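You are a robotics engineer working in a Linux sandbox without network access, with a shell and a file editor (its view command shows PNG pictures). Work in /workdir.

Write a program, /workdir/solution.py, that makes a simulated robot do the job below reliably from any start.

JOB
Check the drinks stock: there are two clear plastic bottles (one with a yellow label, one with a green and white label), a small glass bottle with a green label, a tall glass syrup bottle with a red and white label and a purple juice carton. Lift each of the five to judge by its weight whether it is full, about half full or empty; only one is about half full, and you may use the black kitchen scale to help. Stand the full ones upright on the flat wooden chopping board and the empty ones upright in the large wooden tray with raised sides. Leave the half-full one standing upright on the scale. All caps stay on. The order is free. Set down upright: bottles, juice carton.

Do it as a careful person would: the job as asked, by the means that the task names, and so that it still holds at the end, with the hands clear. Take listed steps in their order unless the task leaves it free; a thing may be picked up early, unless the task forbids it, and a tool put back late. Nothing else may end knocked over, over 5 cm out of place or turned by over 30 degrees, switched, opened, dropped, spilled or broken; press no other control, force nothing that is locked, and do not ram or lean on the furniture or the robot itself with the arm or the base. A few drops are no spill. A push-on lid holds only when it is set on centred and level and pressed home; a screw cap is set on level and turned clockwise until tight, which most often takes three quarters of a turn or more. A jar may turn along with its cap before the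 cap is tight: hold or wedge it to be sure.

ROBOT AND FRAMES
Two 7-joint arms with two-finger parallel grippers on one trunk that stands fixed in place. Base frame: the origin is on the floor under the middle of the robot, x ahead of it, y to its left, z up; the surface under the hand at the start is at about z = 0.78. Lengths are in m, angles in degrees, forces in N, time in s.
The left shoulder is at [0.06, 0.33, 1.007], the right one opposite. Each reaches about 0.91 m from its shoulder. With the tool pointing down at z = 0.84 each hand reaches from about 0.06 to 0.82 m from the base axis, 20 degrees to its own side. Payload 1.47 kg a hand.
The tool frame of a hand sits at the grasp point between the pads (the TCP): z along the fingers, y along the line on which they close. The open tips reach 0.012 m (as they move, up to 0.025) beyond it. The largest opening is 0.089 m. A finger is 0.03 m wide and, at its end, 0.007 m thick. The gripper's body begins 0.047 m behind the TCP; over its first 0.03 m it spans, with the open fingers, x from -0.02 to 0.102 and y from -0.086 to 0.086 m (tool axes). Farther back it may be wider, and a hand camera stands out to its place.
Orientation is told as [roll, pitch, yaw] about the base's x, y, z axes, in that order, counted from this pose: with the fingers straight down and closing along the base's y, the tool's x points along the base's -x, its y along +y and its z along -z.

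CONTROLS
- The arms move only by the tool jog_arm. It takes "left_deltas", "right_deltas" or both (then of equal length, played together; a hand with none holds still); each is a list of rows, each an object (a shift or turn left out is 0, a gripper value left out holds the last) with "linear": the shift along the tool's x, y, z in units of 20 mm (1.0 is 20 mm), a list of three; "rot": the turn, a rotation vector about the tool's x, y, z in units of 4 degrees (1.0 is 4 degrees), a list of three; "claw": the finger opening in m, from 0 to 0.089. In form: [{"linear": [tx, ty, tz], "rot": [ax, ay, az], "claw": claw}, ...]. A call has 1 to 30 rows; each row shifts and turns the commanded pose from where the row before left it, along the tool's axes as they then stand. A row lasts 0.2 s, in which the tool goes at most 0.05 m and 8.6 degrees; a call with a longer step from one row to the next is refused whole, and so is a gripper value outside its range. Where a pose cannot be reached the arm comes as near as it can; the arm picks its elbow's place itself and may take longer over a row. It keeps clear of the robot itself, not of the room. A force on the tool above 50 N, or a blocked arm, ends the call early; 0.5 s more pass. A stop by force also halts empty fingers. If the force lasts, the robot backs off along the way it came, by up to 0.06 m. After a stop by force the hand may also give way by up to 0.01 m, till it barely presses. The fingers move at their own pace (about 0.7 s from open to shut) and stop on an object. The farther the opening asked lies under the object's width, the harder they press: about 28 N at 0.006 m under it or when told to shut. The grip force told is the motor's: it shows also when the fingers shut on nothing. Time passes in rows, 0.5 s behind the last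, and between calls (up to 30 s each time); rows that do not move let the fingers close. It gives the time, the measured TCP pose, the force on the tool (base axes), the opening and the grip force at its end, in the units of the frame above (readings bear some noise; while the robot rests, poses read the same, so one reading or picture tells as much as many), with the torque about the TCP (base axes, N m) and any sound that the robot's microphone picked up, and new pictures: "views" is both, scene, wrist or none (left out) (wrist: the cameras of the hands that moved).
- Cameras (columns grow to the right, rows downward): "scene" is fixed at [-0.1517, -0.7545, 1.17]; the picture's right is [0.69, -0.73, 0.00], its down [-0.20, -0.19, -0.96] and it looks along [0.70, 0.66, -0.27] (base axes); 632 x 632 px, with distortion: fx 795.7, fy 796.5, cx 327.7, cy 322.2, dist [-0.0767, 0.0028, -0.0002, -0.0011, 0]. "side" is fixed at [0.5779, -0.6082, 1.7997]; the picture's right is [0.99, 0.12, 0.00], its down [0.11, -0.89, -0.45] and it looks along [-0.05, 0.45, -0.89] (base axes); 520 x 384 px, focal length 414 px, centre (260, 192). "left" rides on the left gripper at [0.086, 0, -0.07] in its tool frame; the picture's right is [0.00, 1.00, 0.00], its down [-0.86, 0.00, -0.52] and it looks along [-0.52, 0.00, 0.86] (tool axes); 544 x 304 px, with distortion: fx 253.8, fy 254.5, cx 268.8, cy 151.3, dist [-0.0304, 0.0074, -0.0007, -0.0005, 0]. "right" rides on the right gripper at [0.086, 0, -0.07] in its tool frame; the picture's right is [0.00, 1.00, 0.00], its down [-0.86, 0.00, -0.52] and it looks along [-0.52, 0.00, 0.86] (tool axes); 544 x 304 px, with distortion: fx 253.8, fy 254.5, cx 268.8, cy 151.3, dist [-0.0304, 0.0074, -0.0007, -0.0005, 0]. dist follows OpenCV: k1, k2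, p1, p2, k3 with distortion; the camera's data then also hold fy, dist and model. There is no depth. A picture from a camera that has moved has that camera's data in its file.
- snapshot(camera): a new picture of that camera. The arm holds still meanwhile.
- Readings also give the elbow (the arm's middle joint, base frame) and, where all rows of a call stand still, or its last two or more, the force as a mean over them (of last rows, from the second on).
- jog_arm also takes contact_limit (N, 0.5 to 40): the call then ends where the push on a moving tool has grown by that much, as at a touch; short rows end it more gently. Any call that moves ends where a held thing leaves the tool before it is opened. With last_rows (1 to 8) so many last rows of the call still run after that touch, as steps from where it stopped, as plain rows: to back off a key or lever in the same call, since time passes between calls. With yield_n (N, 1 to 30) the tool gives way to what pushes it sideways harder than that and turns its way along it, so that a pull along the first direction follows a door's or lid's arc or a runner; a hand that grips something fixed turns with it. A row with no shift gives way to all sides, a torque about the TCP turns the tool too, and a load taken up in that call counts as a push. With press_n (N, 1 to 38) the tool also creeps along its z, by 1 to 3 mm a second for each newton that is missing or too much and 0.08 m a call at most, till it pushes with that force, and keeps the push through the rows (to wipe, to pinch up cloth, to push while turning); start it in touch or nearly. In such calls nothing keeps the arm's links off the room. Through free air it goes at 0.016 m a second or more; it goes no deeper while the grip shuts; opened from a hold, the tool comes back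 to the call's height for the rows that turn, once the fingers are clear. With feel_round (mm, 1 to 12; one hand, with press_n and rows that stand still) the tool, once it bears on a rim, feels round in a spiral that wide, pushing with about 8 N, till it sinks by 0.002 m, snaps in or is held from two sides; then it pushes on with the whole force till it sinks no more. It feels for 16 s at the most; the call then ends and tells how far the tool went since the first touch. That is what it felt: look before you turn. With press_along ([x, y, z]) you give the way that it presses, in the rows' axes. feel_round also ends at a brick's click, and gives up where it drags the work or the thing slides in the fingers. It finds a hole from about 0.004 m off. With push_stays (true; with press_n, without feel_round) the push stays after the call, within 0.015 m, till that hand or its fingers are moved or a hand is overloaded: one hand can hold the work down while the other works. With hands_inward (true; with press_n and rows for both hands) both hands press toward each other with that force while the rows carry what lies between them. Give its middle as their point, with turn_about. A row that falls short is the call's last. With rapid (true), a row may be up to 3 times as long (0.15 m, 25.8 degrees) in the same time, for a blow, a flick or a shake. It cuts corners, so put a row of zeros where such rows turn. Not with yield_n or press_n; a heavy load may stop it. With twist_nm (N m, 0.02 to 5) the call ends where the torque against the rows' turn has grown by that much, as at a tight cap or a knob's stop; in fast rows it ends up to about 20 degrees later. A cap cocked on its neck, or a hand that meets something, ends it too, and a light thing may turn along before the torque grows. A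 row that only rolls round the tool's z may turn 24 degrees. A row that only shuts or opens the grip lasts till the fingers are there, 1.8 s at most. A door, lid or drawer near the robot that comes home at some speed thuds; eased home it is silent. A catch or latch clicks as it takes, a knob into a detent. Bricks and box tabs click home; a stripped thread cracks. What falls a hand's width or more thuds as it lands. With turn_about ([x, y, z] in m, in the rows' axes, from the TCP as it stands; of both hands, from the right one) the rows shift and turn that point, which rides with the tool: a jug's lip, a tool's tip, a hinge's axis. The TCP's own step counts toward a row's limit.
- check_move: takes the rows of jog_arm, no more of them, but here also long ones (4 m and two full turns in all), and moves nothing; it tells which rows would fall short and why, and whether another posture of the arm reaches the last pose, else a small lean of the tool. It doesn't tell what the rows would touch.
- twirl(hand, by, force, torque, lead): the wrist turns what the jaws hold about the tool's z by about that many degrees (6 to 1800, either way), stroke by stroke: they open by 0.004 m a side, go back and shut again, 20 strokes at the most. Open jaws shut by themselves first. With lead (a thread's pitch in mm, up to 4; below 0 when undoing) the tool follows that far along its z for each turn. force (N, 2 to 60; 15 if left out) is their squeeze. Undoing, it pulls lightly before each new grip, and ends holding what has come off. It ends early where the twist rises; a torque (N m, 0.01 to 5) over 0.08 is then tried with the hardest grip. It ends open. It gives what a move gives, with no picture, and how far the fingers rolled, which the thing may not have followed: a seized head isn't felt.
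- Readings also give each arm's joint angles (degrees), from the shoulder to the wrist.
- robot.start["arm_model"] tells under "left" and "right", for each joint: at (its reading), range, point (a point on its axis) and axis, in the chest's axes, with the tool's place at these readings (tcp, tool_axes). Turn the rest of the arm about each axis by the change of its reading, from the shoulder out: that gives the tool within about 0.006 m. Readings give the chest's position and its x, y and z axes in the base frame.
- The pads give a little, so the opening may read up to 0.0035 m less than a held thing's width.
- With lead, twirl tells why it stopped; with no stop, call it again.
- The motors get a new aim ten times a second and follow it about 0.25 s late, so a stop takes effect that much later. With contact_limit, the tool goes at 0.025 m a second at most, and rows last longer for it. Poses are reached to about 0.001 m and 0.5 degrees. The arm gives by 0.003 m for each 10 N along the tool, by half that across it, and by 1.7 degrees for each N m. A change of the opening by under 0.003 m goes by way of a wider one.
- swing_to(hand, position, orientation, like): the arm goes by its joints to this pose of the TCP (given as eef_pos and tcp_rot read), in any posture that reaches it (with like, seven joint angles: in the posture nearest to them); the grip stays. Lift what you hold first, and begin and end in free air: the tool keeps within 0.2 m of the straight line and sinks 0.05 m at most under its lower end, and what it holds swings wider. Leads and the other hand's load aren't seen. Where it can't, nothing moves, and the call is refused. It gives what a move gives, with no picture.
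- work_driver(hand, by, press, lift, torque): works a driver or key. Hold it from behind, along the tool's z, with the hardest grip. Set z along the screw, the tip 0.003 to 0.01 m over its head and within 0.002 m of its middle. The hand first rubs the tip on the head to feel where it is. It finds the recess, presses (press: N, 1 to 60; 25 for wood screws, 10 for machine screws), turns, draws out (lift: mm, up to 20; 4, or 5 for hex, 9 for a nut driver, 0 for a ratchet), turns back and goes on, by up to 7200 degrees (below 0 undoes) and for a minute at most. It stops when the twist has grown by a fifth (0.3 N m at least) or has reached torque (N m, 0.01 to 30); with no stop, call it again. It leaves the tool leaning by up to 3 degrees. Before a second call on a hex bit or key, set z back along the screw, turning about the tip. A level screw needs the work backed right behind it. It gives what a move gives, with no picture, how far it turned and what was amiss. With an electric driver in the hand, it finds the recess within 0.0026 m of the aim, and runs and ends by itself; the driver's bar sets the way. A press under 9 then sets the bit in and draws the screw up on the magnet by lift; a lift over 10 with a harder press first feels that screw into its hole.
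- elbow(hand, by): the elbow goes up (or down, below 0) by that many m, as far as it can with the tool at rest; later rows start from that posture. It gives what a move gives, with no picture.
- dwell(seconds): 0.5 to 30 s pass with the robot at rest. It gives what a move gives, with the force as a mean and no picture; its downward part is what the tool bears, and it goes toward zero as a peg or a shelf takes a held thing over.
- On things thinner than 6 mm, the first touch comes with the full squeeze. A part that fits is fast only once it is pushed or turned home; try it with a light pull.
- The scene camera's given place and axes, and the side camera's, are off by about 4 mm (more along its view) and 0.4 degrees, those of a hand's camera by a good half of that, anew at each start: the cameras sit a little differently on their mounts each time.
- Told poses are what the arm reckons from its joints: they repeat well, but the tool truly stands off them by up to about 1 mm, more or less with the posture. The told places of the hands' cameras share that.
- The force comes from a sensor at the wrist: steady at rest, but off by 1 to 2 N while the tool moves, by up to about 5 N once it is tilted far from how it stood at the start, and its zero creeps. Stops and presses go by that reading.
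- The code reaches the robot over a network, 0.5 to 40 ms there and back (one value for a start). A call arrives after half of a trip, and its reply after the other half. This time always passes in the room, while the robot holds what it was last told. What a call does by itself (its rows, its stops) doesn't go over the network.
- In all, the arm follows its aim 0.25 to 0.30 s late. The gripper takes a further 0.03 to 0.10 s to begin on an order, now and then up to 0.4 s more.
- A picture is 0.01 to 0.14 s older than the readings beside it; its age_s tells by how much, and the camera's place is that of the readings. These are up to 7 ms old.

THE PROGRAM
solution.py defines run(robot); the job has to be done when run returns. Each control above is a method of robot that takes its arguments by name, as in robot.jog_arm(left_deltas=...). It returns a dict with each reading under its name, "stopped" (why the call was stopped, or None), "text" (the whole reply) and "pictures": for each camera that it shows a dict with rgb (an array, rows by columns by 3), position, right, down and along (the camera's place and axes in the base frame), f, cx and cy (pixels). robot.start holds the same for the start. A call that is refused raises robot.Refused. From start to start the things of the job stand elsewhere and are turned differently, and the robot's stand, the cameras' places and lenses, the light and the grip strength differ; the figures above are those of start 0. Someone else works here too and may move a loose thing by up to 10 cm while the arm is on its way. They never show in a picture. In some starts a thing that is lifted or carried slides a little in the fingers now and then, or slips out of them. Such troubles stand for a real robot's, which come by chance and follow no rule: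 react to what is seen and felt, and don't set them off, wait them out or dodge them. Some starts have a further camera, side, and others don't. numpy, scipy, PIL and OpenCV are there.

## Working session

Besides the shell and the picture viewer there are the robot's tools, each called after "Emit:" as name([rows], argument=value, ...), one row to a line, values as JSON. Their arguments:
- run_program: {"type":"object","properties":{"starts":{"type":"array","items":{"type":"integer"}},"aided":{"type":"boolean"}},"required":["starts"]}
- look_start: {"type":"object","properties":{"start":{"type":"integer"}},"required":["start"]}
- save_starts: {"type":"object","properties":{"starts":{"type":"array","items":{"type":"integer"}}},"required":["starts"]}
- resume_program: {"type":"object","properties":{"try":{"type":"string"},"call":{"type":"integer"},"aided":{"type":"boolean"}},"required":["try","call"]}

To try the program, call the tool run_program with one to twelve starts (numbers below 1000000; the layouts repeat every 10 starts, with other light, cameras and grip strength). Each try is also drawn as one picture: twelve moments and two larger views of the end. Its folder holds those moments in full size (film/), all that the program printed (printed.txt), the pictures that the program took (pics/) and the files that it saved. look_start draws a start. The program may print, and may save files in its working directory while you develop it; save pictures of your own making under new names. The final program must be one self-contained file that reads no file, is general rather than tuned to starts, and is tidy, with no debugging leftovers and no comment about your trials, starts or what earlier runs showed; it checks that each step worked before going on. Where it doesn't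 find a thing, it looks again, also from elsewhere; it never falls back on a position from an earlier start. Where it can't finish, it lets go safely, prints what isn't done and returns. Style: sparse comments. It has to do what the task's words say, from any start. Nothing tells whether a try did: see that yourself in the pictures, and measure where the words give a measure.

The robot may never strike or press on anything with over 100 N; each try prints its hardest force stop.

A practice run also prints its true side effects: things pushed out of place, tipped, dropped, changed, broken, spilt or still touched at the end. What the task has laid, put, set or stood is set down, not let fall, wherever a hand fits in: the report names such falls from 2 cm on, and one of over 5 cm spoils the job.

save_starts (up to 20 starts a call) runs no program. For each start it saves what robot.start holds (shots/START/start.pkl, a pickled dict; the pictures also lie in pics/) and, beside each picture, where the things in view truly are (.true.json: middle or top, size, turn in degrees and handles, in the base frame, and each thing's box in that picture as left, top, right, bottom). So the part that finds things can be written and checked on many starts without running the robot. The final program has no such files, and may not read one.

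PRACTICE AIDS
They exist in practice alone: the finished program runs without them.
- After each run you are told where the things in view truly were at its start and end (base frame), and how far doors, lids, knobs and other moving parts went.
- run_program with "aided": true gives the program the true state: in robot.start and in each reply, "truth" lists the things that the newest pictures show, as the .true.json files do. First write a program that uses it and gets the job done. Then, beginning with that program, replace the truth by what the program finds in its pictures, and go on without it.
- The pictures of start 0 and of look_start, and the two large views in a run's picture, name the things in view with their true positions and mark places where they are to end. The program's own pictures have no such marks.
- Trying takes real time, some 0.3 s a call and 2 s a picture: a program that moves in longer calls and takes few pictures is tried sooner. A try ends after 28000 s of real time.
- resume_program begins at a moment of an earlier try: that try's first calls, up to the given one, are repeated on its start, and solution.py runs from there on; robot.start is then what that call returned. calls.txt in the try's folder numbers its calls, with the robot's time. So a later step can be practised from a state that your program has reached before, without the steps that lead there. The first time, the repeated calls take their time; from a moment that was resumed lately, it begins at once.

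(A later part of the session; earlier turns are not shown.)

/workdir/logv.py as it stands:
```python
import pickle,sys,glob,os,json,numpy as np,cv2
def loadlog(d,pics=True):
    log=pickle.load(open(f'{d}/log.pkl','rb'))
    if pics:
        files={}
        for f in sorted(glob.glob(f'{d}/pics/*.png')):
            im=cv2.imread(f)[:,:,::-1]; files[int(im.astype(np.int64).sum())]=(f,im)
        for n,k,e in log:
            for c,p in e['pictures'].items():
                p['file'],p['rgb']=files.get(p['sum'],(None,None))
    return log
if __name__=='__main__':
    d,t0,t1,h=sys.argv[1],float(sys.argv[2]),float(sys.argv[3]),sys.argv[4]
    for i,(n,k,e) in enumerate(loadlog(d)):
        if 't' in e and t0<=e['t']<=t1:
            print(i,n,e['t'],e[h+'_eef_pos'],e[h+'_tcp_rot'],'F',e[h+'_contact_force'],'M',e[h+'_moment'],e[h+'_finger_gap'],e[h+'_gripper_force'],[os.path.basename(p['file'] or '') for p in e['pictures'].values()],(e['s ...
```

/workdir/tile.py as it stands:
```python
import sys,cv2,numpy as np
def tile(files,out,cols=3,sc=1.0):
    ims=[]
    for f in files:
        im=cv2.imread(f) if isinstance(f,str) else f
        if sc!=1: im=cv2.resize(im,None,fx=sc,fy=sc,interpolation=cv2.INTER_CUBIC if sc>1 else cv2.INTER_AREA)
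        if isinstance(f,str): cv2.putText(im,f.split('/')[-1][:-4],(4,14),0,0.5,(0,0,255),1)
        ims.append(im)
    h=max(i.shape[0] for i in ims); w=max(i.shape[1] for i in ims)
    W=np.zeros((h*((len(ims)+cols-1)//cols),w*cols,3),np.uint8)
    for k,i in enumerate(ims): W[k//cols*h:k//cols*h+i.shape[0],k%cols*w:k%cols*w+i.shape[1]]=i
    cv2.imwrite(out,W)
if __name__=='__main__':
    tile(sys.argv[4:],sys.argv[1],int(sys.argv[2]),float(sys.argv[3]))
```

```bash
cd /workdir/runs; python3 logv.py 2>/dev/null; python3 ../logv.py 005_start6 150 182 left | cut -c1-220; python3 ../tile.py ../v/t.png 3 1 005_start5/pics/{099,102,106,113}_right.png 005_start7/pics/$(ls 005_start7/pics | grep right.png | tail -3 | head -1) 005_start8/pics/$(ls 005_start8/pics | grep right.png | tail -3 | head -1)  005_start6/pics/{077,081}_left.png 005_start6/pics/$(python3 ../logv.py 005_start6 163 175 left | grep -o "[0-9]*_left.png" | head -1); ls 005_start5/film
```

```text
64 jog_arm 150.5 [0.6735, 0.0556, 1.1603] [0.0, 30.0, 155.9] F [0.3, 1.0, -2.1] M [-0.2, -0.1, -0.06] 0.0887 0.0 ['085_scene.png', '085_left.png']  []
65 jog_arm 152.0 [0.6746, 0.0559, 1.1598] [0.0, 30.0, 155.9] F [0.4, 1.0, -1.5] M [-0.18, -0.04, -0.08] 0.0887 0.1 ['086_left.png']  []
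66 jog_arm 154.7 [0.6949, 0.0471, 0.9909] [0.1, 29.8, 156.4] F [0.4, 1.1, -1.4] M [-0.19, -0.03, -0.08] 0.0887 0.1 ['087_left.png']  []
67 jog_arm 156.7 [0.703, 0.0435, 0.9349] [0.1, 29.8, 155.9] F [0.4, 1.1, -1.2] M [-0.18, -0.03, -0.08] 0.0887 0.1 ['088_left.png']  []
68 dwell 158.2 [0.7031, 0.0436, 0.9353] [0.0, 29.9, 155.9] F [0.5, 0.9, -1.4] M [-0.16, -0.04, -0.07] 0.0887 0.0 []  []
69 jog_arm 159.8 [0.7029, 0.0435, 0.9354] [-0.1, 30.0, 155.8] F [0.5, 1.2, -1.6] M [-0.25, -0.05, -0.09] 0.0295 28.2 []  []
70 jog_arm 161.7 [0.7021, 0.0439, 0.9801] [0.0, 30.0, 155.8] F [0.4, 1.0, -5.1] M [-0.2, -0.08, -0.07] 0.0295 27.2 ['092_left.png']  []
71 dwell 163.2 [0.702, 0.0439, 0.9796] [0.0, 30.0, 155.8] F [0.4, 0.9, -5.0] M [-0.17, -0.06, -0.06] 0.0295 28.5 []  []
72 dwell 164.8 [0.702, 0.0439, 0.9796] [0.0, 30.0, 155.8] F [0.5, 0.7, -4.9] M [-0.15, -0.06, -0.06] 0.0295 28.4 []  []
73 jog_arm 172.4 [0.3933, 0.399, 0.9795] [0.3, 29.9, 162.1] F [0.4, 0.6, -4.5] M [-0.11, -0.05, -0.05] 0.03 27.6 ['095_left.png']  []
75 jog_arm 174.5 [0.394, 0.3999, 0.9658] [-0.1, 30.3, 162.0] F [0.4, 1.0, -3.6] M [-0.16, -0.06, -0.07] 0.03 27.6 [] stopped in row 7 (left hand): the force on the tool changed by as much as was asked; the commanded pose
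76 dwell 175.5 [0.3942, 0.4, 0.9658] [-0.1, 30.2, 162.0] F [0.2, 0.9, -4.6] M [-0.15, -0.07, -0.06] 0.03 28.2 []  []
77 jog_arm 177.0 [0.3944, 0.4002, 0.9658] [-0.2, 30.4, 162.0] F [0.5, 1.1, -1.2] M [-0.17, -0.03, -0.09] 0.0887 0.1 []  []
78 dwell 178.6 [0.3944, 0.4002, 0.9658] [-0.2, 30.4, 162.0] F [0.5, 1.2, -1.2] M [-0.19, -0.03, -0.1] 0.0887 0.0 []  []
79 jog_arm 181.5 [0.3666, 0.4081, 1.16] [-0.1, 29.7, 161.6] F [0.2, 1.0, -1.7] M [-0.18, -0.09, -0.08] 0.0887 0.1 ['102_left.png']  []
00_0s.png
01_14s.png
02_31s.png
03_44s.png
04_64s.png
05_80s.png
06_97s.png
07_115s.png
08_138s.png
09_157s.png
10_188s.png
11_209s.png
```

View /workdir/v/t.png

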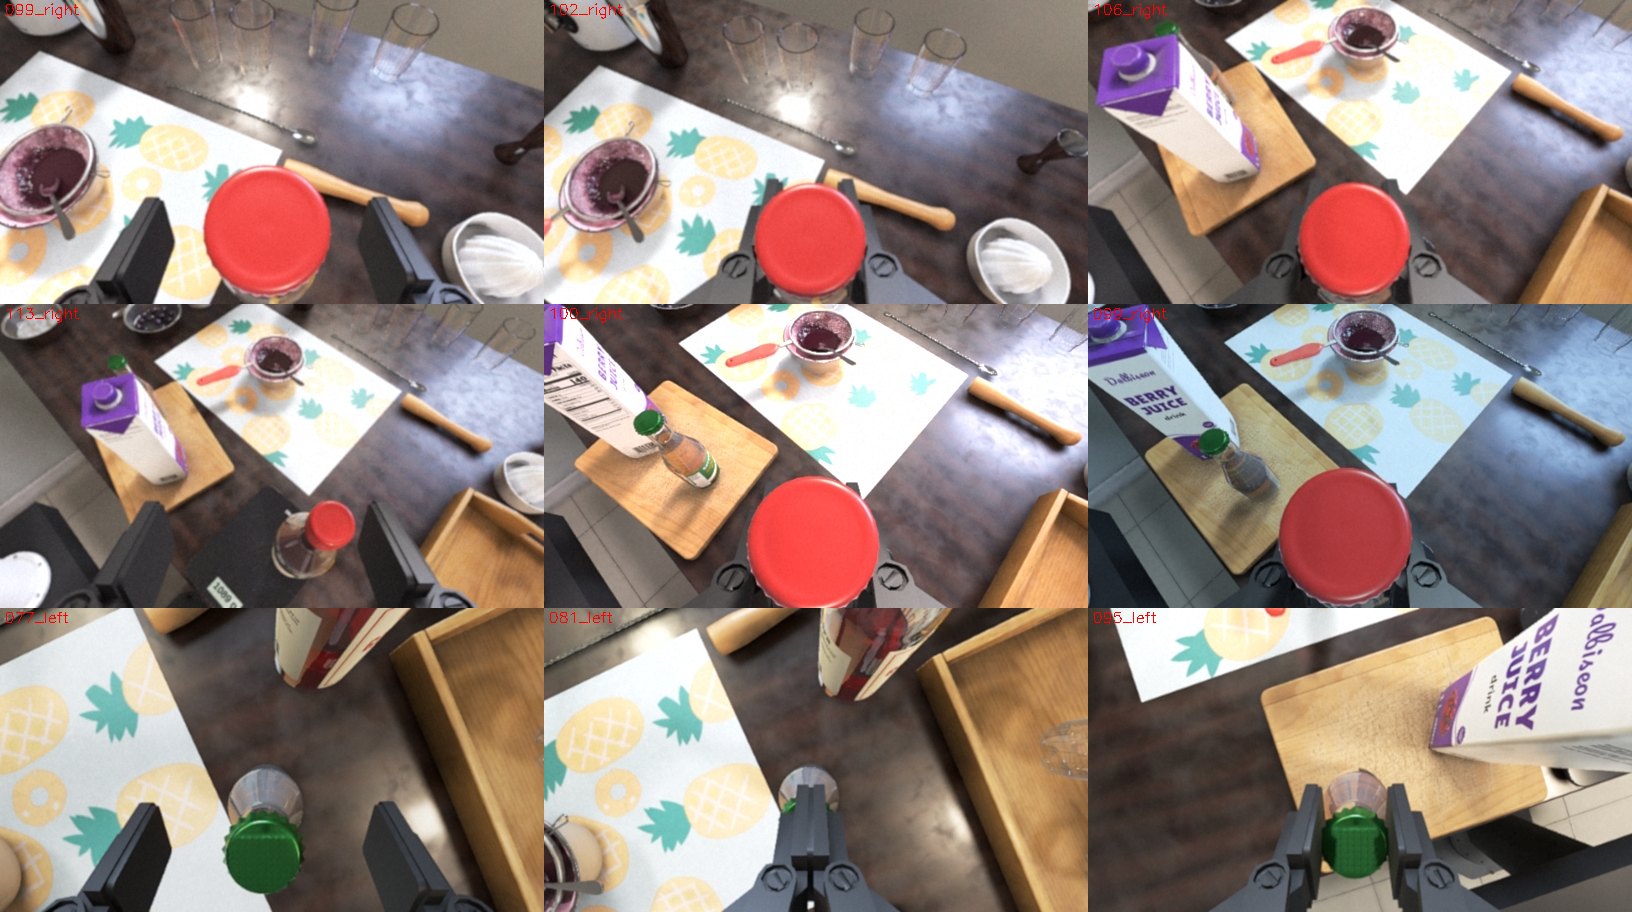

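```bash
cd /workdir; ls; ls src runs; wc -l src/*; cat src/a_model.py
```

```text
grip.py
logv.py
mont.py
pics
prof.py
runs
shots
simplan.py
solution.py
src
start0
summ.py
tile.py
util.py
v
runs:
002_start0
003_start0
003_start1
003_start2
004_start2
005_start10
005_start11
005_start12
005_start3
005_start4
005_start5
005_start6
005_start7
005_start8
005_start9

src:
a_model.py
c_plan.py
d_arm.py
e_job0.py
z_dev.py
  214 src/a_model.py
  170 src/c_plan.py
   61 src/d_arm.py
   94 src/e_job0.py
   16 src/z_dev.py
  555 total
"""Weigh five drinks in the hand and sort them: full to the board, empty to the tray, half full to the scale."""
from dataclasses import dataclass, field

import cv2
import numpy as np
from scipy import ndimage, optimize, sparse
from scipy.sparse.csgraph import dijkstra
from scipy.spatial.transform import Rotation

TABLE = 0.78
OPEN = 0.089
CLEAR_Z = 1.16
SIDE = {"left": 1, "right": -1}
OTHER = {"left": "right", "right": "left"}
TOOL_DOWN = np.diag([-1.0, 1.0, -1.0])


@dataclass(eq=False)
class Drink:
    name: str
    colour: str
    tiers: tuple  # (radius or half width, height) of stacked parts, the cap last
    cap_depth: float
    grip: float  # height of the TCP over the foot
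    width: float
    tare: float
    content: float
    tilts: tuple = (20, 30, 40, 48, 56, 65, 73)
    square: bool = False
    xy: np.ndarray = None
    yaw: float = 0.0
    foot: float = TABLE
    weights: list = field(default_factory=list)
    tries: int = 0

    @property
    def radius(self):
        return self.tiers[0][0]

    @property
    def height(self):
        return self.tiers[-1][1]

    def prisms(self):
        half = self.radius if self.square else 0.0
        tiers = [(r - half, self.foot + h) for r, h in self.tiers]
        return [(self.xy, self.yaw, (half, half), tiers)]


@dataclass(eq=False)
class Place:
    name: str
    half: tuple
    floor: float
    spots: tuple  # (u, v, extra cost) in the place's own axes
    rims: tuple = ()
    xy: np.ndarray = None
    yaw: float = 0.0

    def world(self, uv):
        return self.xy + np.asarray(uv) @ turn(self.yaw).T

    def local(self, xy):
        return (np.asarray(xy) - self.xy) @ turn(self.yaw)

    def prisms(self):
        parts = [(self.xy, self.yaw, self.half, [(0.0, TABLE + self.floor)])]
        if self.rims:
            (a, b), w = self.half, 0.007
            for s in (-1, 1):
                parts.append((self.world([0, s * (b - w)]), self.yaw, (a, w), [(0.0, TABLE + self.rims[0])]))
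                parts.append((self.world([s * (a - w), 0]), self.yaw, (w, b), [(0.0, TABLE + self.rims[1])]))
        return parts


def make_drinks():
    return [
        Drink("plastic bottle with the green label", "yellow",
              ((0.032, 0.15), (0.027, 0.172), (0.02, 0.19), (0.016, 0.216)), 0.021, 0.207, 0.031, 0.03, 0.5),
        Drink("plastic bottle with the yellow label", "yellow",
              ((0.033, 0.16), (0.027, 0.185), (0.02, 0.205), (0.016, 0.236)), 0.023, 0.226, 0.031, 0.03, 0.5),
        Drink("small glass bottle", "green",
              ((0.027, 0.1), (0.021, 0.125), (0.0145, 0.166)), 0.007, 0.155, 0.03, 0.16, 0.195),
        Drink("juice carton", "purple",
              ((0.0345, 0.221), (0.0135, 0.236)), 0.013, 0.206, 0.068, 0.035, 0.275, square=True),
        Drink("syrup bottle", "red",
              ((0.036, 0.19), (0.027, 0.21), (0.0165, 0.301)), 0.025, 0.25, 0.027, 0.63, 0.91, tilts=(56, 65, 73)),
    ]


def make_places():
    def mirrored(*spots):
        return tuple({(su * u, sv * v, c) for u, v, c in spots for su in (-1, 1) for sv in (-1, 1)})

    return {
        "full": Place("board", (0.14, 0.11), 0.016,
                      mirrored((0.066, 0, 0), (0.07, 0.025, 0.08), (0.078, 0.05, 0.25), (0, 0.05, 0.6), (0, 0, 0.7))),
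        "half": Place("scale", (0.11, 0.085), 0.018, ((0.018, 0, 0),)),
        "empty": Place("tray", (0.23, 0.155), 0.009,
                       mirrored((0.075, 0.04, 0), (0.13, 0.06, 0.1), (0.13, 0, 0.1), (0, 0.06, 0.2), (0, 0, 0.2)),
                       rims=(0.048, 0.062)),
    }


# Geometry. A pose is (x, y, z, heading, tilt from straight down), with the camera on the upper side of the hand.

def turn(degrees):
    c, s = np.cos(np.radians(degrees)), np.sin(np.radians(degrees))
    return np.array([[c, -s], [s, c]])


def wrap(angle, period=360.0):
    return (angle + period / 2) % period - period / 2


def tool_axes(poses):
    yaw, tilt = np.radians(poses[..., 3]), np.radians(poses[..., 4])
    c, s, ct, st = np.cos(yaw), np.sin(yaw), np.cos(tilt), np.sin(tilt)
    columns = [(ct * c, ct * s, st), (s, -c, 0 * c), (st * c, st * s, -ct)]
    return np.stack([np.stack(column, -1) for column in columns], -1)


def shoulder(hand):
    return np.array([0.06, 0.33 * SIDE[hand], 1.007])


def bearing(hand, xy):
    d = np.asarray(xy) - shoulder(hand)[:2]
    return np.degrees(np.arctan2(d[..., 1], d[..., 0]))


def shifted(pose, up=0.0, back=0.0):
    return pose + np.array([*(turn(pose[3]) @ [-back, 0]), up, 0, 0])


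def sample(path, step=0.01):
    path = np.asarray(path, float)
    along = np.r_[0, np.cumsum(span(np.diff(path, axis=0)) + 1e-9)]
    at = np.linspace(0, along[-1], int(along[-1] / step) + 2)
    return np.stack([np.interp(at, along, column) for column in path.T], -1)


def span(steps):
    return np.linalg.norm(steps * [1, 1, 1, 0.004, 0.004], axis=-1)


def wrist_centre(hand, poses):
    z = tool_axes(poses)[..., 2]
    flange = poses[..., :3] - 0.247 * z - shoulder(hand)
    across = flange - z * np.sum(flange * z, -1, keepdims=True)
    return flange - 0.076 * across / np.linalg.norm(across, axis=-1, keepdims=True)


def reach_margin(hand, poses):
    distance = np.linalg.norm(wrist_centre(hand, poses), axis=-1)
    return np.minimum(0.643 - distance, distance - 0.19)


HAND_BALLS = np.array([
    [0, 0.03, -0.072, 0.027], [0, -0.03, -0.072, 0.027], [0, 0, -0.072, 0.027],
    [0, 0.02, -0.112, 0.036], [0, -0.02, -0.112, 0.036], [0, 0, -0.155, 0.047], [0, 0, -0.2, 0.05],
    [0, 0, -0.25, 0.055], [-0.042, 0, -0.104, 0.027], [0.092, 0, -0.082, 0.025], [0.06, 0, -0.105, 0.014],
    [-0.065, 0, -0.25, 0.062], [-0.04, 0.05, -0.25, 0.055], [-0.04, -0.05, -0.25, 0.055]])


def arm_balls(hand, poses, gap):
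    tip = 0.012 + 0.013 * np.sqrt(1 - gap / OPEN + 1e-6)
    y = gap / 2
    finger = np.array([[0.009, y + 0.004, tip - 0.006, 0.008], [-0.009, y + 0.004, tip - 0.006, 0.008],
                       [0, y + 0.006, tip - 0.024, 0.015], [0, y + 0.012, -0.038, 0.017],
                       [0, 0.052 + 0.48 * y, -0.06, 0.014]])
    balls = np.vstack([HAND_BALLS, finger, finger * [1, -1, 1, 1]])
    centres = poses[:, None, :3] + np.einsum("nij,kj->nki", tool_axes(poses), balls[:, :3])
    wrist = wrist_centre(hand, poses)
    distance = np.linalg.norm(wrist, axis=-1)
    bend = np.arccos(np.clip((distance ** 2 + 0.351 ** 2 - 0.298 ** 2) / (2 * 0.351 * distance), -1, 1))
    rise = bend - 0.22 - np.arcsin(wrist[:, 2] / distance)
    inward = -wrist[:, :2] / np.linalg.norm(wrist[:, :2], axis=-1, keepdims=True)
    forearm = np.c_[inward * np.cos(rise)[:, None], np.sin(rise)]
    links = (shoulder(hand) + wrist)[:, None] + forearm[:, None] * np.array([0.07, 0.15, 0.23])[:, None]
    return np.concatenate([centres, links], 1), np.r_[balls[:, 3], 0.06, 0.06, 0.06]


def load_discs(drink, poses):
    if drink.square:
        r = drink.radius
        discs = [(u * r / 2, v * r / 2, h, r * 0.71) for u in (-1, 1) for v in (-1, 1) for h in (0, 0.1)]
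    else:
        discs = [(0, 0, 0, drink.radius)] + [(0, 0, h, r) for r, h in drink.tiers]
    u, v, h, radii = np.array(discs).T
    c, s = np.cos(np.radians(poses[:, 3:4])), np.sin(np.radians(poses[:, 3:4]))
    centres = np.stack([poses[:, :1] + c * u - s * v, poses[:, 1:2] + s * u + c * v,
                        poses[:, 2:3] - drink.grip + h], -1)
    return centres, radii


def distance_to(prisms, centres, flat=0.0, round_=0.0):
    """Least distance, per row, from balls (round_) or level discs (flat) to upright prisms."""
    best = np.full(len(centres), 1.0)
    x, y, z = np.moveaxis(centres, -1, 0)
    for xy, yaw, half, tiers in prisms:
        if (z - round_).min() > tiers[-1][1] + 0.08:
            continue
        c, s = turn(yaw)[:, 0]
        u = np.abs(c * (x - xy[0]) + s * (y - xy[1])) - half[0]
        v = np.abs(c * (y - xy[1]) - s * (x - xy[0])) - half[1]
        level = np.hypot(np.maximum(u, 0), np.maximum(v, 0)) + np.minimum(np.maximum(u, v), 0) - flat
        for radius, top in tiers:
            a, b = level - radius, z - top
            d = np.hypot(np.maximum(a, 0), np.maximum(b, 0)) + np.minimum(np.maximum(a, b), 0)
            best = np.minimum(best, (d - round_).min(-1))
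    return best
```

```bash
cd /workdir; cat src/c_plan.py src/d_arm.py
```

```text
@dataclass
class Grasp:
    hand: str
    pose: np.ndarray
    hover: np.ndarray
    cost: float


class Planner:
    LIFTS = np.array([0.045, 0.085, 0.13, 0.19, 0.26, 0.34])
    SWINGS = np.arange(-75, 76, 15)
    XS, YS = np.arange(0.225, 0.98, 0.025), np.arange(-0.6, 0.61, 0.025)

    def __init__(self, drinks, places):
        self.drinks, self.places = drinks, places
        self.lanes = []

    def mark_lanes(self):
        """Note the table between the things of the job; elsewhere there may be clutter to stay above."""
        hub = self.places["half"].xy
        for thing in [*self.drinks, *self.places.values()]:
            if thing.xy is not None:
                self.lanes.append((hub.copy(), thing.xy.copy()))

    def off_lanes(self, xy):
        off = np.full(len(xy), 1.0)
        for a, b in self.lanes:
            t = np.clip((xy - a) @ (b - a) / ((b - a) @ (b - a) + 1e-9), 0, 1)
            off = np.minimum(off, np.linalg.norm(xy - a - t[:, None] * (b - a), axis=-1) - 0.05)
        for place in self.places.values():
            off = np.minimum(off, (np.abs(place.local(xy)) - place.half).max(-1) + 0.04)
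        return np.maximum(off, 0)

    def standing(self, but):
        return [p for d in self.drinks if d is not but and d.xy is not None for p in d.prisms()]

    def hand_room(self, hand, poses, drink, gap=OPEN):
        centres, radii = arm_balls(hand, poses, gap)
        return distance_to(self.standing(drink), centres, round_=radii)

    def load_room(self, poses, drink, bases=True):
        prisms = self.standing(drink)
        for place in self.places.values():
            prisms += place.prisms()[0 if bases else 1:]
        centres, radii = load_discs(drink, poses)
        return distance_to(prisms, centres, flat=radii)

    @staticmethod
    def tightness(room, least=0.008):
        return np.where(room < least, np.inf, (np.maximum(0.045 - room, 0) / 0.025) ** 3)

    @staticmethod
    def strain(hand, poses):
        margin = reach_margin(hand, poses)
        swing = np.abs(wrap(poses[..., 3] - bearing(hand, poses[..., :2])))
        cost = (np.maximum(0.04 - margin, 0) / 0.04) ** 2 * 0.6 + (swing / 75) ** 2 * 0.6
        return np.where((margin < 0) | (swing > 83), np.inf, cost)

    def way_in(self, hand, pose, drink):
        """The best pose above everything from which the open hand comes straight to pose, and its cost."""
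        best = None, np.inf
        for back, extra in ((0.03, 0), (0, 0.02), (0.08, 0.05), (0.15, 0.15)):
            hover = shifted(pose, CLEAR_Z - pose[2], back)
            line = sample([pose, hover], 0.02)
            cost = extra + self.strain(hand, line).max()
            if cost < best[1]:
                cost += self.tightness(self.hand_room(hand, line, drink).min())
                if cost < best[1]:
                    best = hover, float(cost)
        return best

    def spots(self, hand, drink, tilt, place, limit=6):
        """The best (cost, pose, spot) for standing the drink on the place."""
        poses, spots = [], []
        for spot in place.spots:
            xy = place.world(spot[:2])
            for swing in self.SWINGS:
                poses.append([*xy, TABLE + place.floor + drink.grip, bearing(hand, xy) + swing, tilt])
                spots.append(spot)
        poses, spots = np.array(poses), np.array(spots)
        costs = spots[:, 2] + self.strain(hand, poses) + self.strain(hand, poses + [0, 0, 0.07, 0, 0])
        costs += self.tightness(self.hand_room(hand, poses, drink), 0.012)
        costs += self.tightness(self.load_room(poses, drink, bases=False), 0.015)
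        costs += 0.8 * np.linalg.norm(place.xy - self.places["half"].xy)
        costs -= 0.8 * np.linalg.norm(poses[:, :2] - self.places["half"].xy, axis=-1) * (place.name == "board")
        return [(costs[i], poses[i], spots[i, :2]) for i in np.argsort(costs)[:limit] if np.isfinite(costs[i])]

    def grasps(self, drink, goals):
        """Ways to take the drink, cheapest first; those that also reach all the goals are preferred."""
        found = []
        for hand in SIDE:
            ahead = bearing(hand, drink.xy)
            yaws = ahead + self.SWINGS
            if drink.square:
                yaws = ahead + wrap(drink.yaw - ahead, 90) + np.array([-90, 0, 90])
            for tilt in drink.tilts:
                poses = np.array([[*drink.xy, drink.foot + drink.grip, yaw, tilt] for yaw in yaws])
                raised = poses + [0, 0, self.LIFTS[0], 0, 0]
                costs = self.strain(hand, raised) + self.tightness(self.hand_room(hand, poses, drink))
                if not np.isfinite(costs.min()):
                    continue
                onward = [self.spots(hand, drink, tilt, goal, 1) for goal in goals]
                onward = np.mean([min(s[0][0], 6) if s else 12 for s in onward])
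                for i in np.argsort(costs)[:2]:
                    hover, cost = self.way_in(hand, poses[i], drink)
                    cost += costs[i] / 2 + onward + abs(tilt - 40) / 100
                    if np.isfinite(cost):
                        found.append(Grasp(hand, poses[i], hover, cost))
        return sorted(found, key=lambda g: g.cost)

    def toll(self, hand, poses, drink):
        """Cost per metre of carrying the drink through these poses."""
        cost = 1 + self.strain(hand, poses)
        ok = np.isfinite(cost)
        if ok.any():
            poses = poses[ok]
            lift = poses[:, 2] - drink.grip - TABLE
            room = np.minimum(self.hand_room(hand, poses, drink, drink.width), self.load_room(poses, drink) + 0.005)
            cost[ok] += 2 * self.tightness(room, 0.01) + 12 * lift
            cost[ok] += 150 * self.off_lanes(poses[:, :2]) * np.where(lift < 0.16, 1, 0.2)
        return cost

    def line_toll(self, hand, a, b, drink):
        return self.toll(hand, sample([a, b]), drink).mean() * (span(b - a) + 1e-6)

    def carry_path(self, hand, drink, start, ends):
        """The cheapest path from start to one of the ends [(cost, pose)], as (index of the end, poses)."""
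        x, y, lift, swing = np.meshgrid(self.XS, self.YS, self.LIFTS, self.SWINGS, indexing="ij")
        yaw = bearing(hand, np.stack([x, y], -1)) + swing
        nodes = np.stack([x, y, TABLE + drink.grip + lift, yaw, np.full(x.shape, start[4])], -1).reshape(-1, 5)
        tolls = np.full(len(nodes), np.inf)
        near = np.flatnonzero(self.off_lanes(nodes[:, :2]) < 0.15)
        for part in np.array_split(near, len(near) // 4000 + 1):
            tolls[part] = self.toll(hand, nodes[part], drink)
        index = np.arange(len(nodes)).reshape(x.shape)
        edges = []
        for step in ((1, 0, 0, 0), (0, 1, 0, 0), (1, 1, 0, 0), (1, -1, 0, 0), (0, 0, 1, 0), (0, 0, 0, 1)):
            a = index[tuple(slice(max(-s, 0), n - max(s, 0)) for s, n in zip(step, x.shape))].ravel()
            b = index[tuple(slice(max(s, 0), n - max(-s, 0)) for s, n in zip(step, x.shape))].ravel()
            edges.append(np.c_[a, b, (tolls[a] + tolls[b]) / 2 * span(nodes[a] - nodes[b])])
        extra = np.array([start] + [pose for _, pose in ends])
        for k, pose in enumerate(extra):
            for i in np.argsort(np.where(np.isfinite(tolls), span(nodes - pose), np.inf))[:10]:
                edges.append([[len(nodes) + k, i, self.line_toll(hand, pose, nodes[i], drink)]])
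        edges = np.vstack(edges)
        edges = edges[np.isfinite(edges[:, 2])]
        first, nodes = len(nodes), np.vstack([nodes, extra])
        graph = sparse.csr_matrix((edges[:, 2], edges[:, :2].T.astype(int)), shape=(len(nodes),) * 2)
        totals, before = dijkstra(graph, directed=False, indices=first, return_predecessors=True)
        totals = totals[first + 1:] + [3 * cost for cost, _ in ends]
        best = int(np.argmin(totals))
        if not np.isfinite(totals[best]):
            return None
        chain = [first + 1 + best]
        while chain[-1] != first:
            chain.append(before[chain[-1]])
        return best, self.straighten(hand, drink, nodes[chain[::-1]])

    def straighten(self, hand, drink, path):
        steps = [min(self.line_toll(hand, a, b, drink), 5.0) for a, b in zip(path, path[1:])]
        so_far = np.r_[0, np.cumsum(steps)]
        keep = [0]
        while keep[-1] < len(path) - 1:
            i = keep[-1]
            shortcuts = (j for j in range(len(path) - 1, i + 1, -1)
                         if self.line_toll(hand, path[i], path[j], drink) <= so_far[j] - so_far[i] + 0.01)
            keep.append(next(shortcuts, i + 1))
        return path[keep]


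class Arms:
    def __init__(self, robot):
        self.robot, self.now = robot, robot.start

    def read(self, hand, name):
        return np.array(self.now[f"{hand}_{name}"])

    def axes(self, hand):
        return Rotation.from_euler("xyz", self.read(hand, "tcp_rot"), degrees=True).as_matrix() @ TOOL_DOWN

    def pose(self, hand):
        axes = self.axes(hand)
        yaw = np.arctan2(axes[0, 1], -axes[1, 1])
        return np.r_[self.read(hand, "eef_pos"), np.degrees([yaw, np.arctan2(axes[2, 0], -axes[2, 2])])]

    def jog(self, rows, **options):
        self.now = self.robot.jog_arm(**{f"{hand}_deltas": r for hand, r in rows.items()}, **options)
        return self.now["stopped"]

    def rows(self, hand, poses):
        place, axes, rows = self.read(hand, "eef_pos"), self.axes(hand), []
        for pose, goal in zip(poses, tool_axes(poses)):
            spin = Rotation.from_matrix(axes.T @ goal).as_rotvec(degrees=True)
            rows.append({"linear": (axes.T @ (pose[:3] - place) / 0.02).tolist(), "rot": (spin / 4).tolist()})
            place, axes = pose[:3], goal
        return rows

    def timed(self, hand, path, step, count=None):
        """Poses along the path, one for each row, easing in and out."""
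        dense = sample([self.pose(hand), *path], 0.002)
        count = count or int(span(np.diff(dense, axis=0)).sum() / step) + 3
        speeds = np.minimum(np.minimum(np.arange(1, count + 1), np.arange(count, 0, -1)), 3)
        at = np.cumsum(speeds) / speeds.sum() * (len(dense) - 1)
        return np.stack([np.interp(at, np.arange(len(dense)), column) for column in dense.T], -1)

    def move(self, paths, step=0.03, views="none", rest=0):
        """Lead each hand along its path; gives why it was stopped, or None."""
        count = max(len(self.timed(hand, path, step)) for hand, path in paths.items())
        plans = {hand: self.timed(hand, path, step, count) for hand, path in paths.items()}
        plans = {hand: np.vstack([plan] + [plan[-1]] * rest) for hand, plan in plans.items()}
        parts = np.array_split(np.arange(count + rest), (count + rest + 29) // 30)
        for part in parts:
            rows = {hand: self.rows(hand, plan[part]) for hand, plan in plans.items()}
            stopped = self.jog(rows, views=views if part is parts[-1] else "none")
            if stopped:
                return stopped
        return None

    def claw(self, hand, gap, views="none"):
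        self.jog({hand: [{"claw": gap}, {}]}, views=views)

    def load(self, hand, seconds=1.0):
        self.now = self.robot.dwell(seconds=seconds)
        return -float(self.read(hand, "mean force")[2])

    def swing(self, hand, pose):
        angles = Rotation.from_matrix(tool_axes(pose) @ TOOL_DOWN).as_euler("xyz", degrees=True)
        self.now = self.robot.swing_to(hand=hand, position=pose[:3].tolist(), orientation=angles.tolist(),
                                       like=[0, -30, 0, 110, 0, 60, 0])
```

```bash
cd /workdir; cat src/e_job0.py src/z_dev.py logv.py util.py tile.py summ.py simplan.py
```

```text
NAMES={'soda water bottle':0,'lemonade bottle':1,'amber soda bottle':2,'juice carton':3,'grenadine bottle':4}
def survey_pose(hand,k):
    s=SIDE[hand]
    return np.array([[0.40,0.24*s,1.3,-10*s,28],[0.62,0.16*s,1.28,-25*s,42],[0.36,0.56*s,1.3,0,30]][k])
class Job:
    def __init__(s,robot):
        s.arms=Arms(robot); s.robot=robot
        s.drinks=make_drinks(); s.places=make_places(); s.plan=Planner(s.drinks,s.places); s.held=None
        s.truth()
    def truth(s):
        tr=s.arms.now.get('truth') or []
        if isinstance(tr,dict): tr=tr['things']
        moved=False
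        for t in tr:
            n=t['name']; th=None
            if n in NAMES:
                th=s.drinks[NAMES[n]]; xy=np.array(t['centre'][:2]); yaw=t['yaw']
                if th is s.held or t['tilt']>2: print('    T',n,t['centre'],'tilt',t['tilt'],'yaw',yaw,t['foot_top_z'])
                if th is s.held: continue
                th.down=t['tilt']>10
                th.foot=t['foot_top_z'][0]
            elif n=='board': th=s.places['full']; xy=np.array(t['top'][:2]); yaw=t['yaw']
            elif n=='tray': th=s.places['empty']; xy=np.array(t['top'][:2]); yaw=t['yaw']
            elif n=='kitchen scale': th=s.places['half']; xy=np.array(t['centre'][:2]); yaw=t['yaw']+90
            if th is None: continue
            if th.xy is not None and np.linalg.norm(th.xy-xy)>0.006:
                print('  MOVED',n,th.xy.round(3),xy,'yaw',th.yaw,yaw,'t',s.arms.now['t']); moved=True
            th.xy=xy; th.yaw=yaw
        return moved
    def go(s,hand,path,**k):
        st=s.arms.move({hand:path},**k)
        if st: print('  STOP',st,s.arms.now['t'])
        err=s.arms.pose(hand)-path[-1]
        if span(err)>0.006: print('  off',err.round(3))
        return (s.truth() if k.get('views') else False) or st
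    def run(s):
        A=s.arms
        rows={}
        for h in SIDE:
            d=np.array([0.4,0.25*SIDE[h],1.24])-A.read(h,'eef_pos')
            rows[h]=[{'linear':(A.axes(h).T@(w)/0.02).tolist()} for w in [np.array([0,0,d[2]/5])]*5+[np.array([d[0],d[1],0])/5]*5]
        A.jog(rows)
        for h in SIDE: A.swing(h,survey_pose(h,0))
        for k in (0,1):
            A.move({h:[survey_pose(h,k)] for h in SIDE},views='wrist'); s.truth()
        s.plan.mark_lanes()
        todo=list(s.drinks); last=None
        for it in range(10):
            if not todo: break
            opts=[(g[0].cost+(1.0 if d.name=='syrup bottle' else 0),d,g[0]) for d in todo if not getattr(d,'down',0) for g in [s.plan.grasps(d,list(s.places.values()))] if g]
            if not opts: print('no grasp'); break
            c,d,g=min(opts,key=lambda o:o[0]); h=g.hand
            print(d.name,h,g.pose.round(3),round(c,2),'t',A.now['t'])
            mv={h:[g.hover]}
            if h!=last:
                A.move({OTHER[h]:[survey_pose(OTHER[h],2)]},views='wrist'); s.truth()
            last=h
            if s.go(h,[g.hover],views='wrist'): continue
            pre=g.pose+(g.hover-g.pose)*min(1,(d.height-d.grip+0.045)/(g.hover[2]-g.pose[2]))
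            if s.go(h,[pre],step=0.02,views='wrist') or s.go(h,[g.pose],step=0.012,views='wrist'):
                s.go(h,[g.hover]); continue
            f0=A.load(h); A.claw(h,0.0); s.held=d
            print('  gap',A.read(h,'finger_gap'),A.read(h,'gripper_force'),A.read(h,'contact_force'),A.read(h,'joint angles'))
            up=shifted(g.pose,0.045+d.foot-TABLE)
            st=s.go(h,[up],step=0.01,views='wrist')
            f=[A.load(h)-f0 for _ in range(2)]; w=np.mean(f)/9.81
            lvl=(w-d.tare)/d.content
            print('  W',np.round(f,2),'kg',round(w,3),'level',round(lvl,2),'gap',A.read(h,'finger_gap'),A.read(h,'gripper_force'),A.read(h,'moment'))
            if st or A.read(h,'finger_gap')<0.01:
                s.held=None; A.claw(h,OPEN); s.go(h,[g.hover],views='both'); continue
            place=s.places['full' if lvl>0.75 else 'empty' if lvl<0.25 else 'half']
            sp=s.plan.spots(h,d,g.pose[4],place,12)
            res=s.plan.carry_path(h,d,up,[(c,shifted(p,0.03 if not place.rims else 0.05)) for c,p,_ in sp]) if sp else None
            if res is None: print('  no path'); path=[up]; end=g.pose
            else: path=res[1]; end=sp[res[0]][1]
            print('  path',place.name,np.round(path,3).tolist())
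            st=s.go(h,list(path),step=0.022,views='wrist')
            print('  gap',A.read(h,'finger_gap'),A.read(h,'gripper_force'),A.read(h,'contact_force'),A.read(h,'moment'),A.read(h,'joint angles'))
            A.now=s.robot.snapshot(camera=OTHER[h]) | {k:v for k,v in A.now.items() if k not in ('truth','pictures')}; s.truth()
            if A.read(h,'finger_gap')<0.01 or (isinstance(st,str)):
                s.held=None; A.claw(h,OPEN); p=A.pose(h); s.go(h,[shifted(p,CLEAR_Z-p[2],0.03)],views='both'); continue
            p=A.pose(h); n=int((p[2]-end[2]+0.006)/0.003)+1
            st=A.jog({h:A.rows(h,np.linspace(p,shifted(end,-0.006),n+1)[1:])},contact_limit=3)
            print('  down',st,'dz',round(A.pose(h)[2]-end[2],4),A.read(h,'contact_force'),'load',round(A.load(h,0.5)-f0,2))
            A.claw(h,OPEN); s.held=None; d.xy=end[:2].copy(); d.foot=TABLE+place.floor
            print('  zero',round(A.load(h)-f0,2))
            hov,_=s.plan.way_in(h,end,d)
            s.go(h,[hov if hov is not None else shifted(end,CLEAR_Z-end[2],0.03)],step=0.02,views='wrist')
            todo.remove(d)
        if last: A.move({OTHER[last]:[survey_pose(OTHER[last],0)+[0,0.1*SIDE[OTHER[last]],0,0,0]],last:[survey_pose(last,0)]},views='wrist'); s.truth()
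def main(robot):
    np.set_printoptions(suppress=True,linewidth=200)
    try: Job(robot).run()
    finally: print(' '*1600+'end')

import pickle as _pickle
class _Rec:
    def __init__(s,r): s.r=r; s.start=r.start; s.Refused=r.Refused; s.log=[]; s.add('start',{},r.start)
    def add(s,n,k,res):
        e={a:b for a,b in res.items() if a!='pictures'}
        e['pictures']={c:{**{a:b for a,b in p.items() if a!='rgb'},'sum':int(p['rgb'].astype(np.int64).sum())} for c,p in (res.get('pictures') or {}).items()}
        s.log.append((n,k,e))
    def __getattr__(s,n):
        def f(**k):
            res=getattr(s.r,n)(**k); s.add(n,k,res); return res
        return f
def run(robot):
    r=_Rec(robot)
    try: main(r)
    finally: _pickle.dump(r.log,open('log.pkl','wb'))
import pickle,sys,glob,os,json,numpy as np,cv2
def loadlog(d,pics=True):
    log=pickle.load(open(f'{d}/log.pkl','rb'))
    if pics:
        files={}
        for f in sorted(glob.glob(f'{d}/pics/*.png')):
            im=cv2.imread(f)[:,:,::-1]; files[int(im.astype(np.int64).sum())]=(f,im)
        for n,k,e in log:
            for c,p in e['pictures'].items():
                p['file'],p['rgb']=files.get(p['sum'],(None,None))
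    return log
if __name__=='__main__':
    d,t0,t1,h=sys.argv[1],float(sys.argv[2]),float(sys.argv[3]),sys.argv[4]
    for i,(n,k,e) in enumerate(loadlog(d)):
        if 't' in e and t0<=e['t']<=t1:
            print(i,n,e['t'],e[h+'_eef_pos'],e[h+'_tcp_rot'],'F',e[h+'_contact_force'],'M',e[h+'_moment'],e[h+'_finger_gap'],e[h+'_gripper_force'],[os.path.basename(p['file'] or '') for p in e['pictures'].values()],(e['stopped'] or '')[:110],[x for x in e if 'sound' in x or 'hear' in x])
import pickle,numpy as np,cv2,json
from scipy.spatial.transform import Rotation as Rot
R0=np.diag([-1.,1,-1])
def rpy2R(r): return Rot.from_euler('xyz',r,degrees=True).as_matrix()@R0
def load(s): return pickle.load(open(f'/workdir/shots/{s}/start.pkl','rb'))
def proj(c,P):
    P=np.asarray(P,float); d=P-np.asarray(c['position'])
    z=d@np.asarray(c['along']); x=d@np.asarray(c['right'])/z; y=d@np.asarray(c['down'])/z
    k1,k2,p1,p2,k3=c.get('dist',[0]*5)
    r2=x*x+y*y; g=1+k1*r2+k2*r2*r2+k3*r2**3
    xd=x*g+2*p1*x*y+p2*(r2+2*x*x); yd=y*g+p1*(r2+2*y*y)+2*p2*x*y
    return np.stack([c['f']*xd+c['cx'],c.get('fy',c['f'])*yd+c['cy']],-1)
import sys,cv2,numpy as np
def tile(files,out,cols=3,sc=1.0):
    ims=[]
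    for f in files:
        im=cv2.imread(f) if isinstance(f,str) else f
        if sc!=1: im=cv2.resize(im,None,fx=sc,fy=sc,interpolation=cv2.INTER_CUBIC if sc>1 else cv2.INTER_AREA)
        if isinstance(f,str): cv2.putText(im,f.split('/')[-1][:-4],(4,14),0,0.5,(0,0,255),1)
        ims.append(im)
    h=max(i.shape[0] for i in ims); w=max(i.shape[1] for i in ims)
    W=np.zeros((h*((len(ims)+cols-1)//cols),w*cols,3),np.uint8)
    for k,i in enumerate(ims): W[k//cols*h:k//cols*h+i.shape[0],k%cols*w:k%cols*w+i.shape[1]]=i
    cv2.imwrite(out,W)
if __name__=='__main__':
    tile(sys.argv[4:],sys.argv[1],int(sys.argv[2]),float(sys.argv[3]))
import json,glob,pickle,sys
import numpy as np
def truth(s):
    out={}
    for f in sorted(glob.glob(f'shots/{s}/pics/*.true.json')):
        for t in json.load(open(f))['things']:
            n=t['name']
            if n=='lid': n='lid%s'%t['centre'][:2]
            out.setdefault(n,t)
    return out
if __name__=='__main__':
  for s in map(int,sys.argv[1:]):
    d=pickle.load(open(f'shots/{s}/start.pkl','rb'))
    print('== start',s,list(d['pictures']),d['left_eef_pos'],d['right_eef_pos'],d['left_tcp_rot'],d['right_tcp_rot'],d['chest position'])
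    for c,p in d['pictures'].items(): print('   cam',c,p['position'],p['along'],p['f'],p['rgb'].shape)
    for n,t in sorted(truth(s).items()):
        print('   ',n,t.get('centre',t.get('top')),t.get('size'),t.get('yaw'),t.get('foot_top_z'))
import sys,time,numpy as np
from solution import *
from summ import truth
N={'soda water bottle':0,'lemonade bottle':1,'amber soda bottle':2,'juice carton':3,'grenadine bottle':4}
def setup(s):
    T=truth(s); D=make_drinks(); P=make_places()
    for n,i in N.items(): D[i].xy=np.array(T[n]['centre'][:2]); D[i].yaw=T[n]['yaw']
    P['full'].xy=np.array(T['board']['top'][:2]); P['full'].yaw=T['board']['yaw']
    P['empty'].xy=np.array(T['tray']['top'][:2]); P['empty'].yaw=T['tray']['yaw']
    P['half'].xy=np.array(T['kitchen scale']['centre'][:2]); P['half'].yaw=T['kitchen scale']['yaw']+90
    return D,P
if __name__=='__main__':
  for s in map(int,sys.argv[1:]):
    D,P=setup(s); pl=Planner(D,P); pl.mark_lanes(); todo=list(D); dest=dict(zip(D,['empty','empty','full','full','half']))
    print('start',s)
    while todo:
        t=time.time()
        opts=[(g[0].cost+(1.0 if d.name=='syrup bottle' else 0),d,g[0]) for d in todo for g in [pl.grasps(d,list(P.values()))] if g]
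        c,d,g=min(opts,key=lambda o:o[0]); h=g.hand; t1=time.time()
        place=P[dest[d]]; sp=pl.spots(h,d,g.pose[4],place,12)
        i,path=pl.carry_path(h,d,shifted(g.pose,0.045),[(c,shifted(p,0.03 if not place.rims else 0.05)) for c,p,_ in sp])
        S=sample(path)
        print('  %-14s %-5s c=%.2f sw=%3.0f tilt=%2.0f room %.3f| spot c=%.2f n=%d len %.2f lift %.3f hand %.3f load %.3f reach %.3f t %.1f %.1f'%(d.name[-14:],h,c,g.pose[3]-bearing(h,d.xy),g.pose[4],pl.hand_room(h,sample([g.pose,g.hover]),d).min(),sp[i][0],len(path),len(S)*0.01,S[:,2].max()-d.grip-TABLE,pl.hand_room(h,S,d,d.width).min(),pl.load_room(S,d).min(),reach_margin(h,S).min(),t1-t,time.time()-t1))
        d.xy=sp[i][1][:2]; d.yaw=sp[i][1][3]; d.foot=TABLE+place.floor; todo.remove(d)
```

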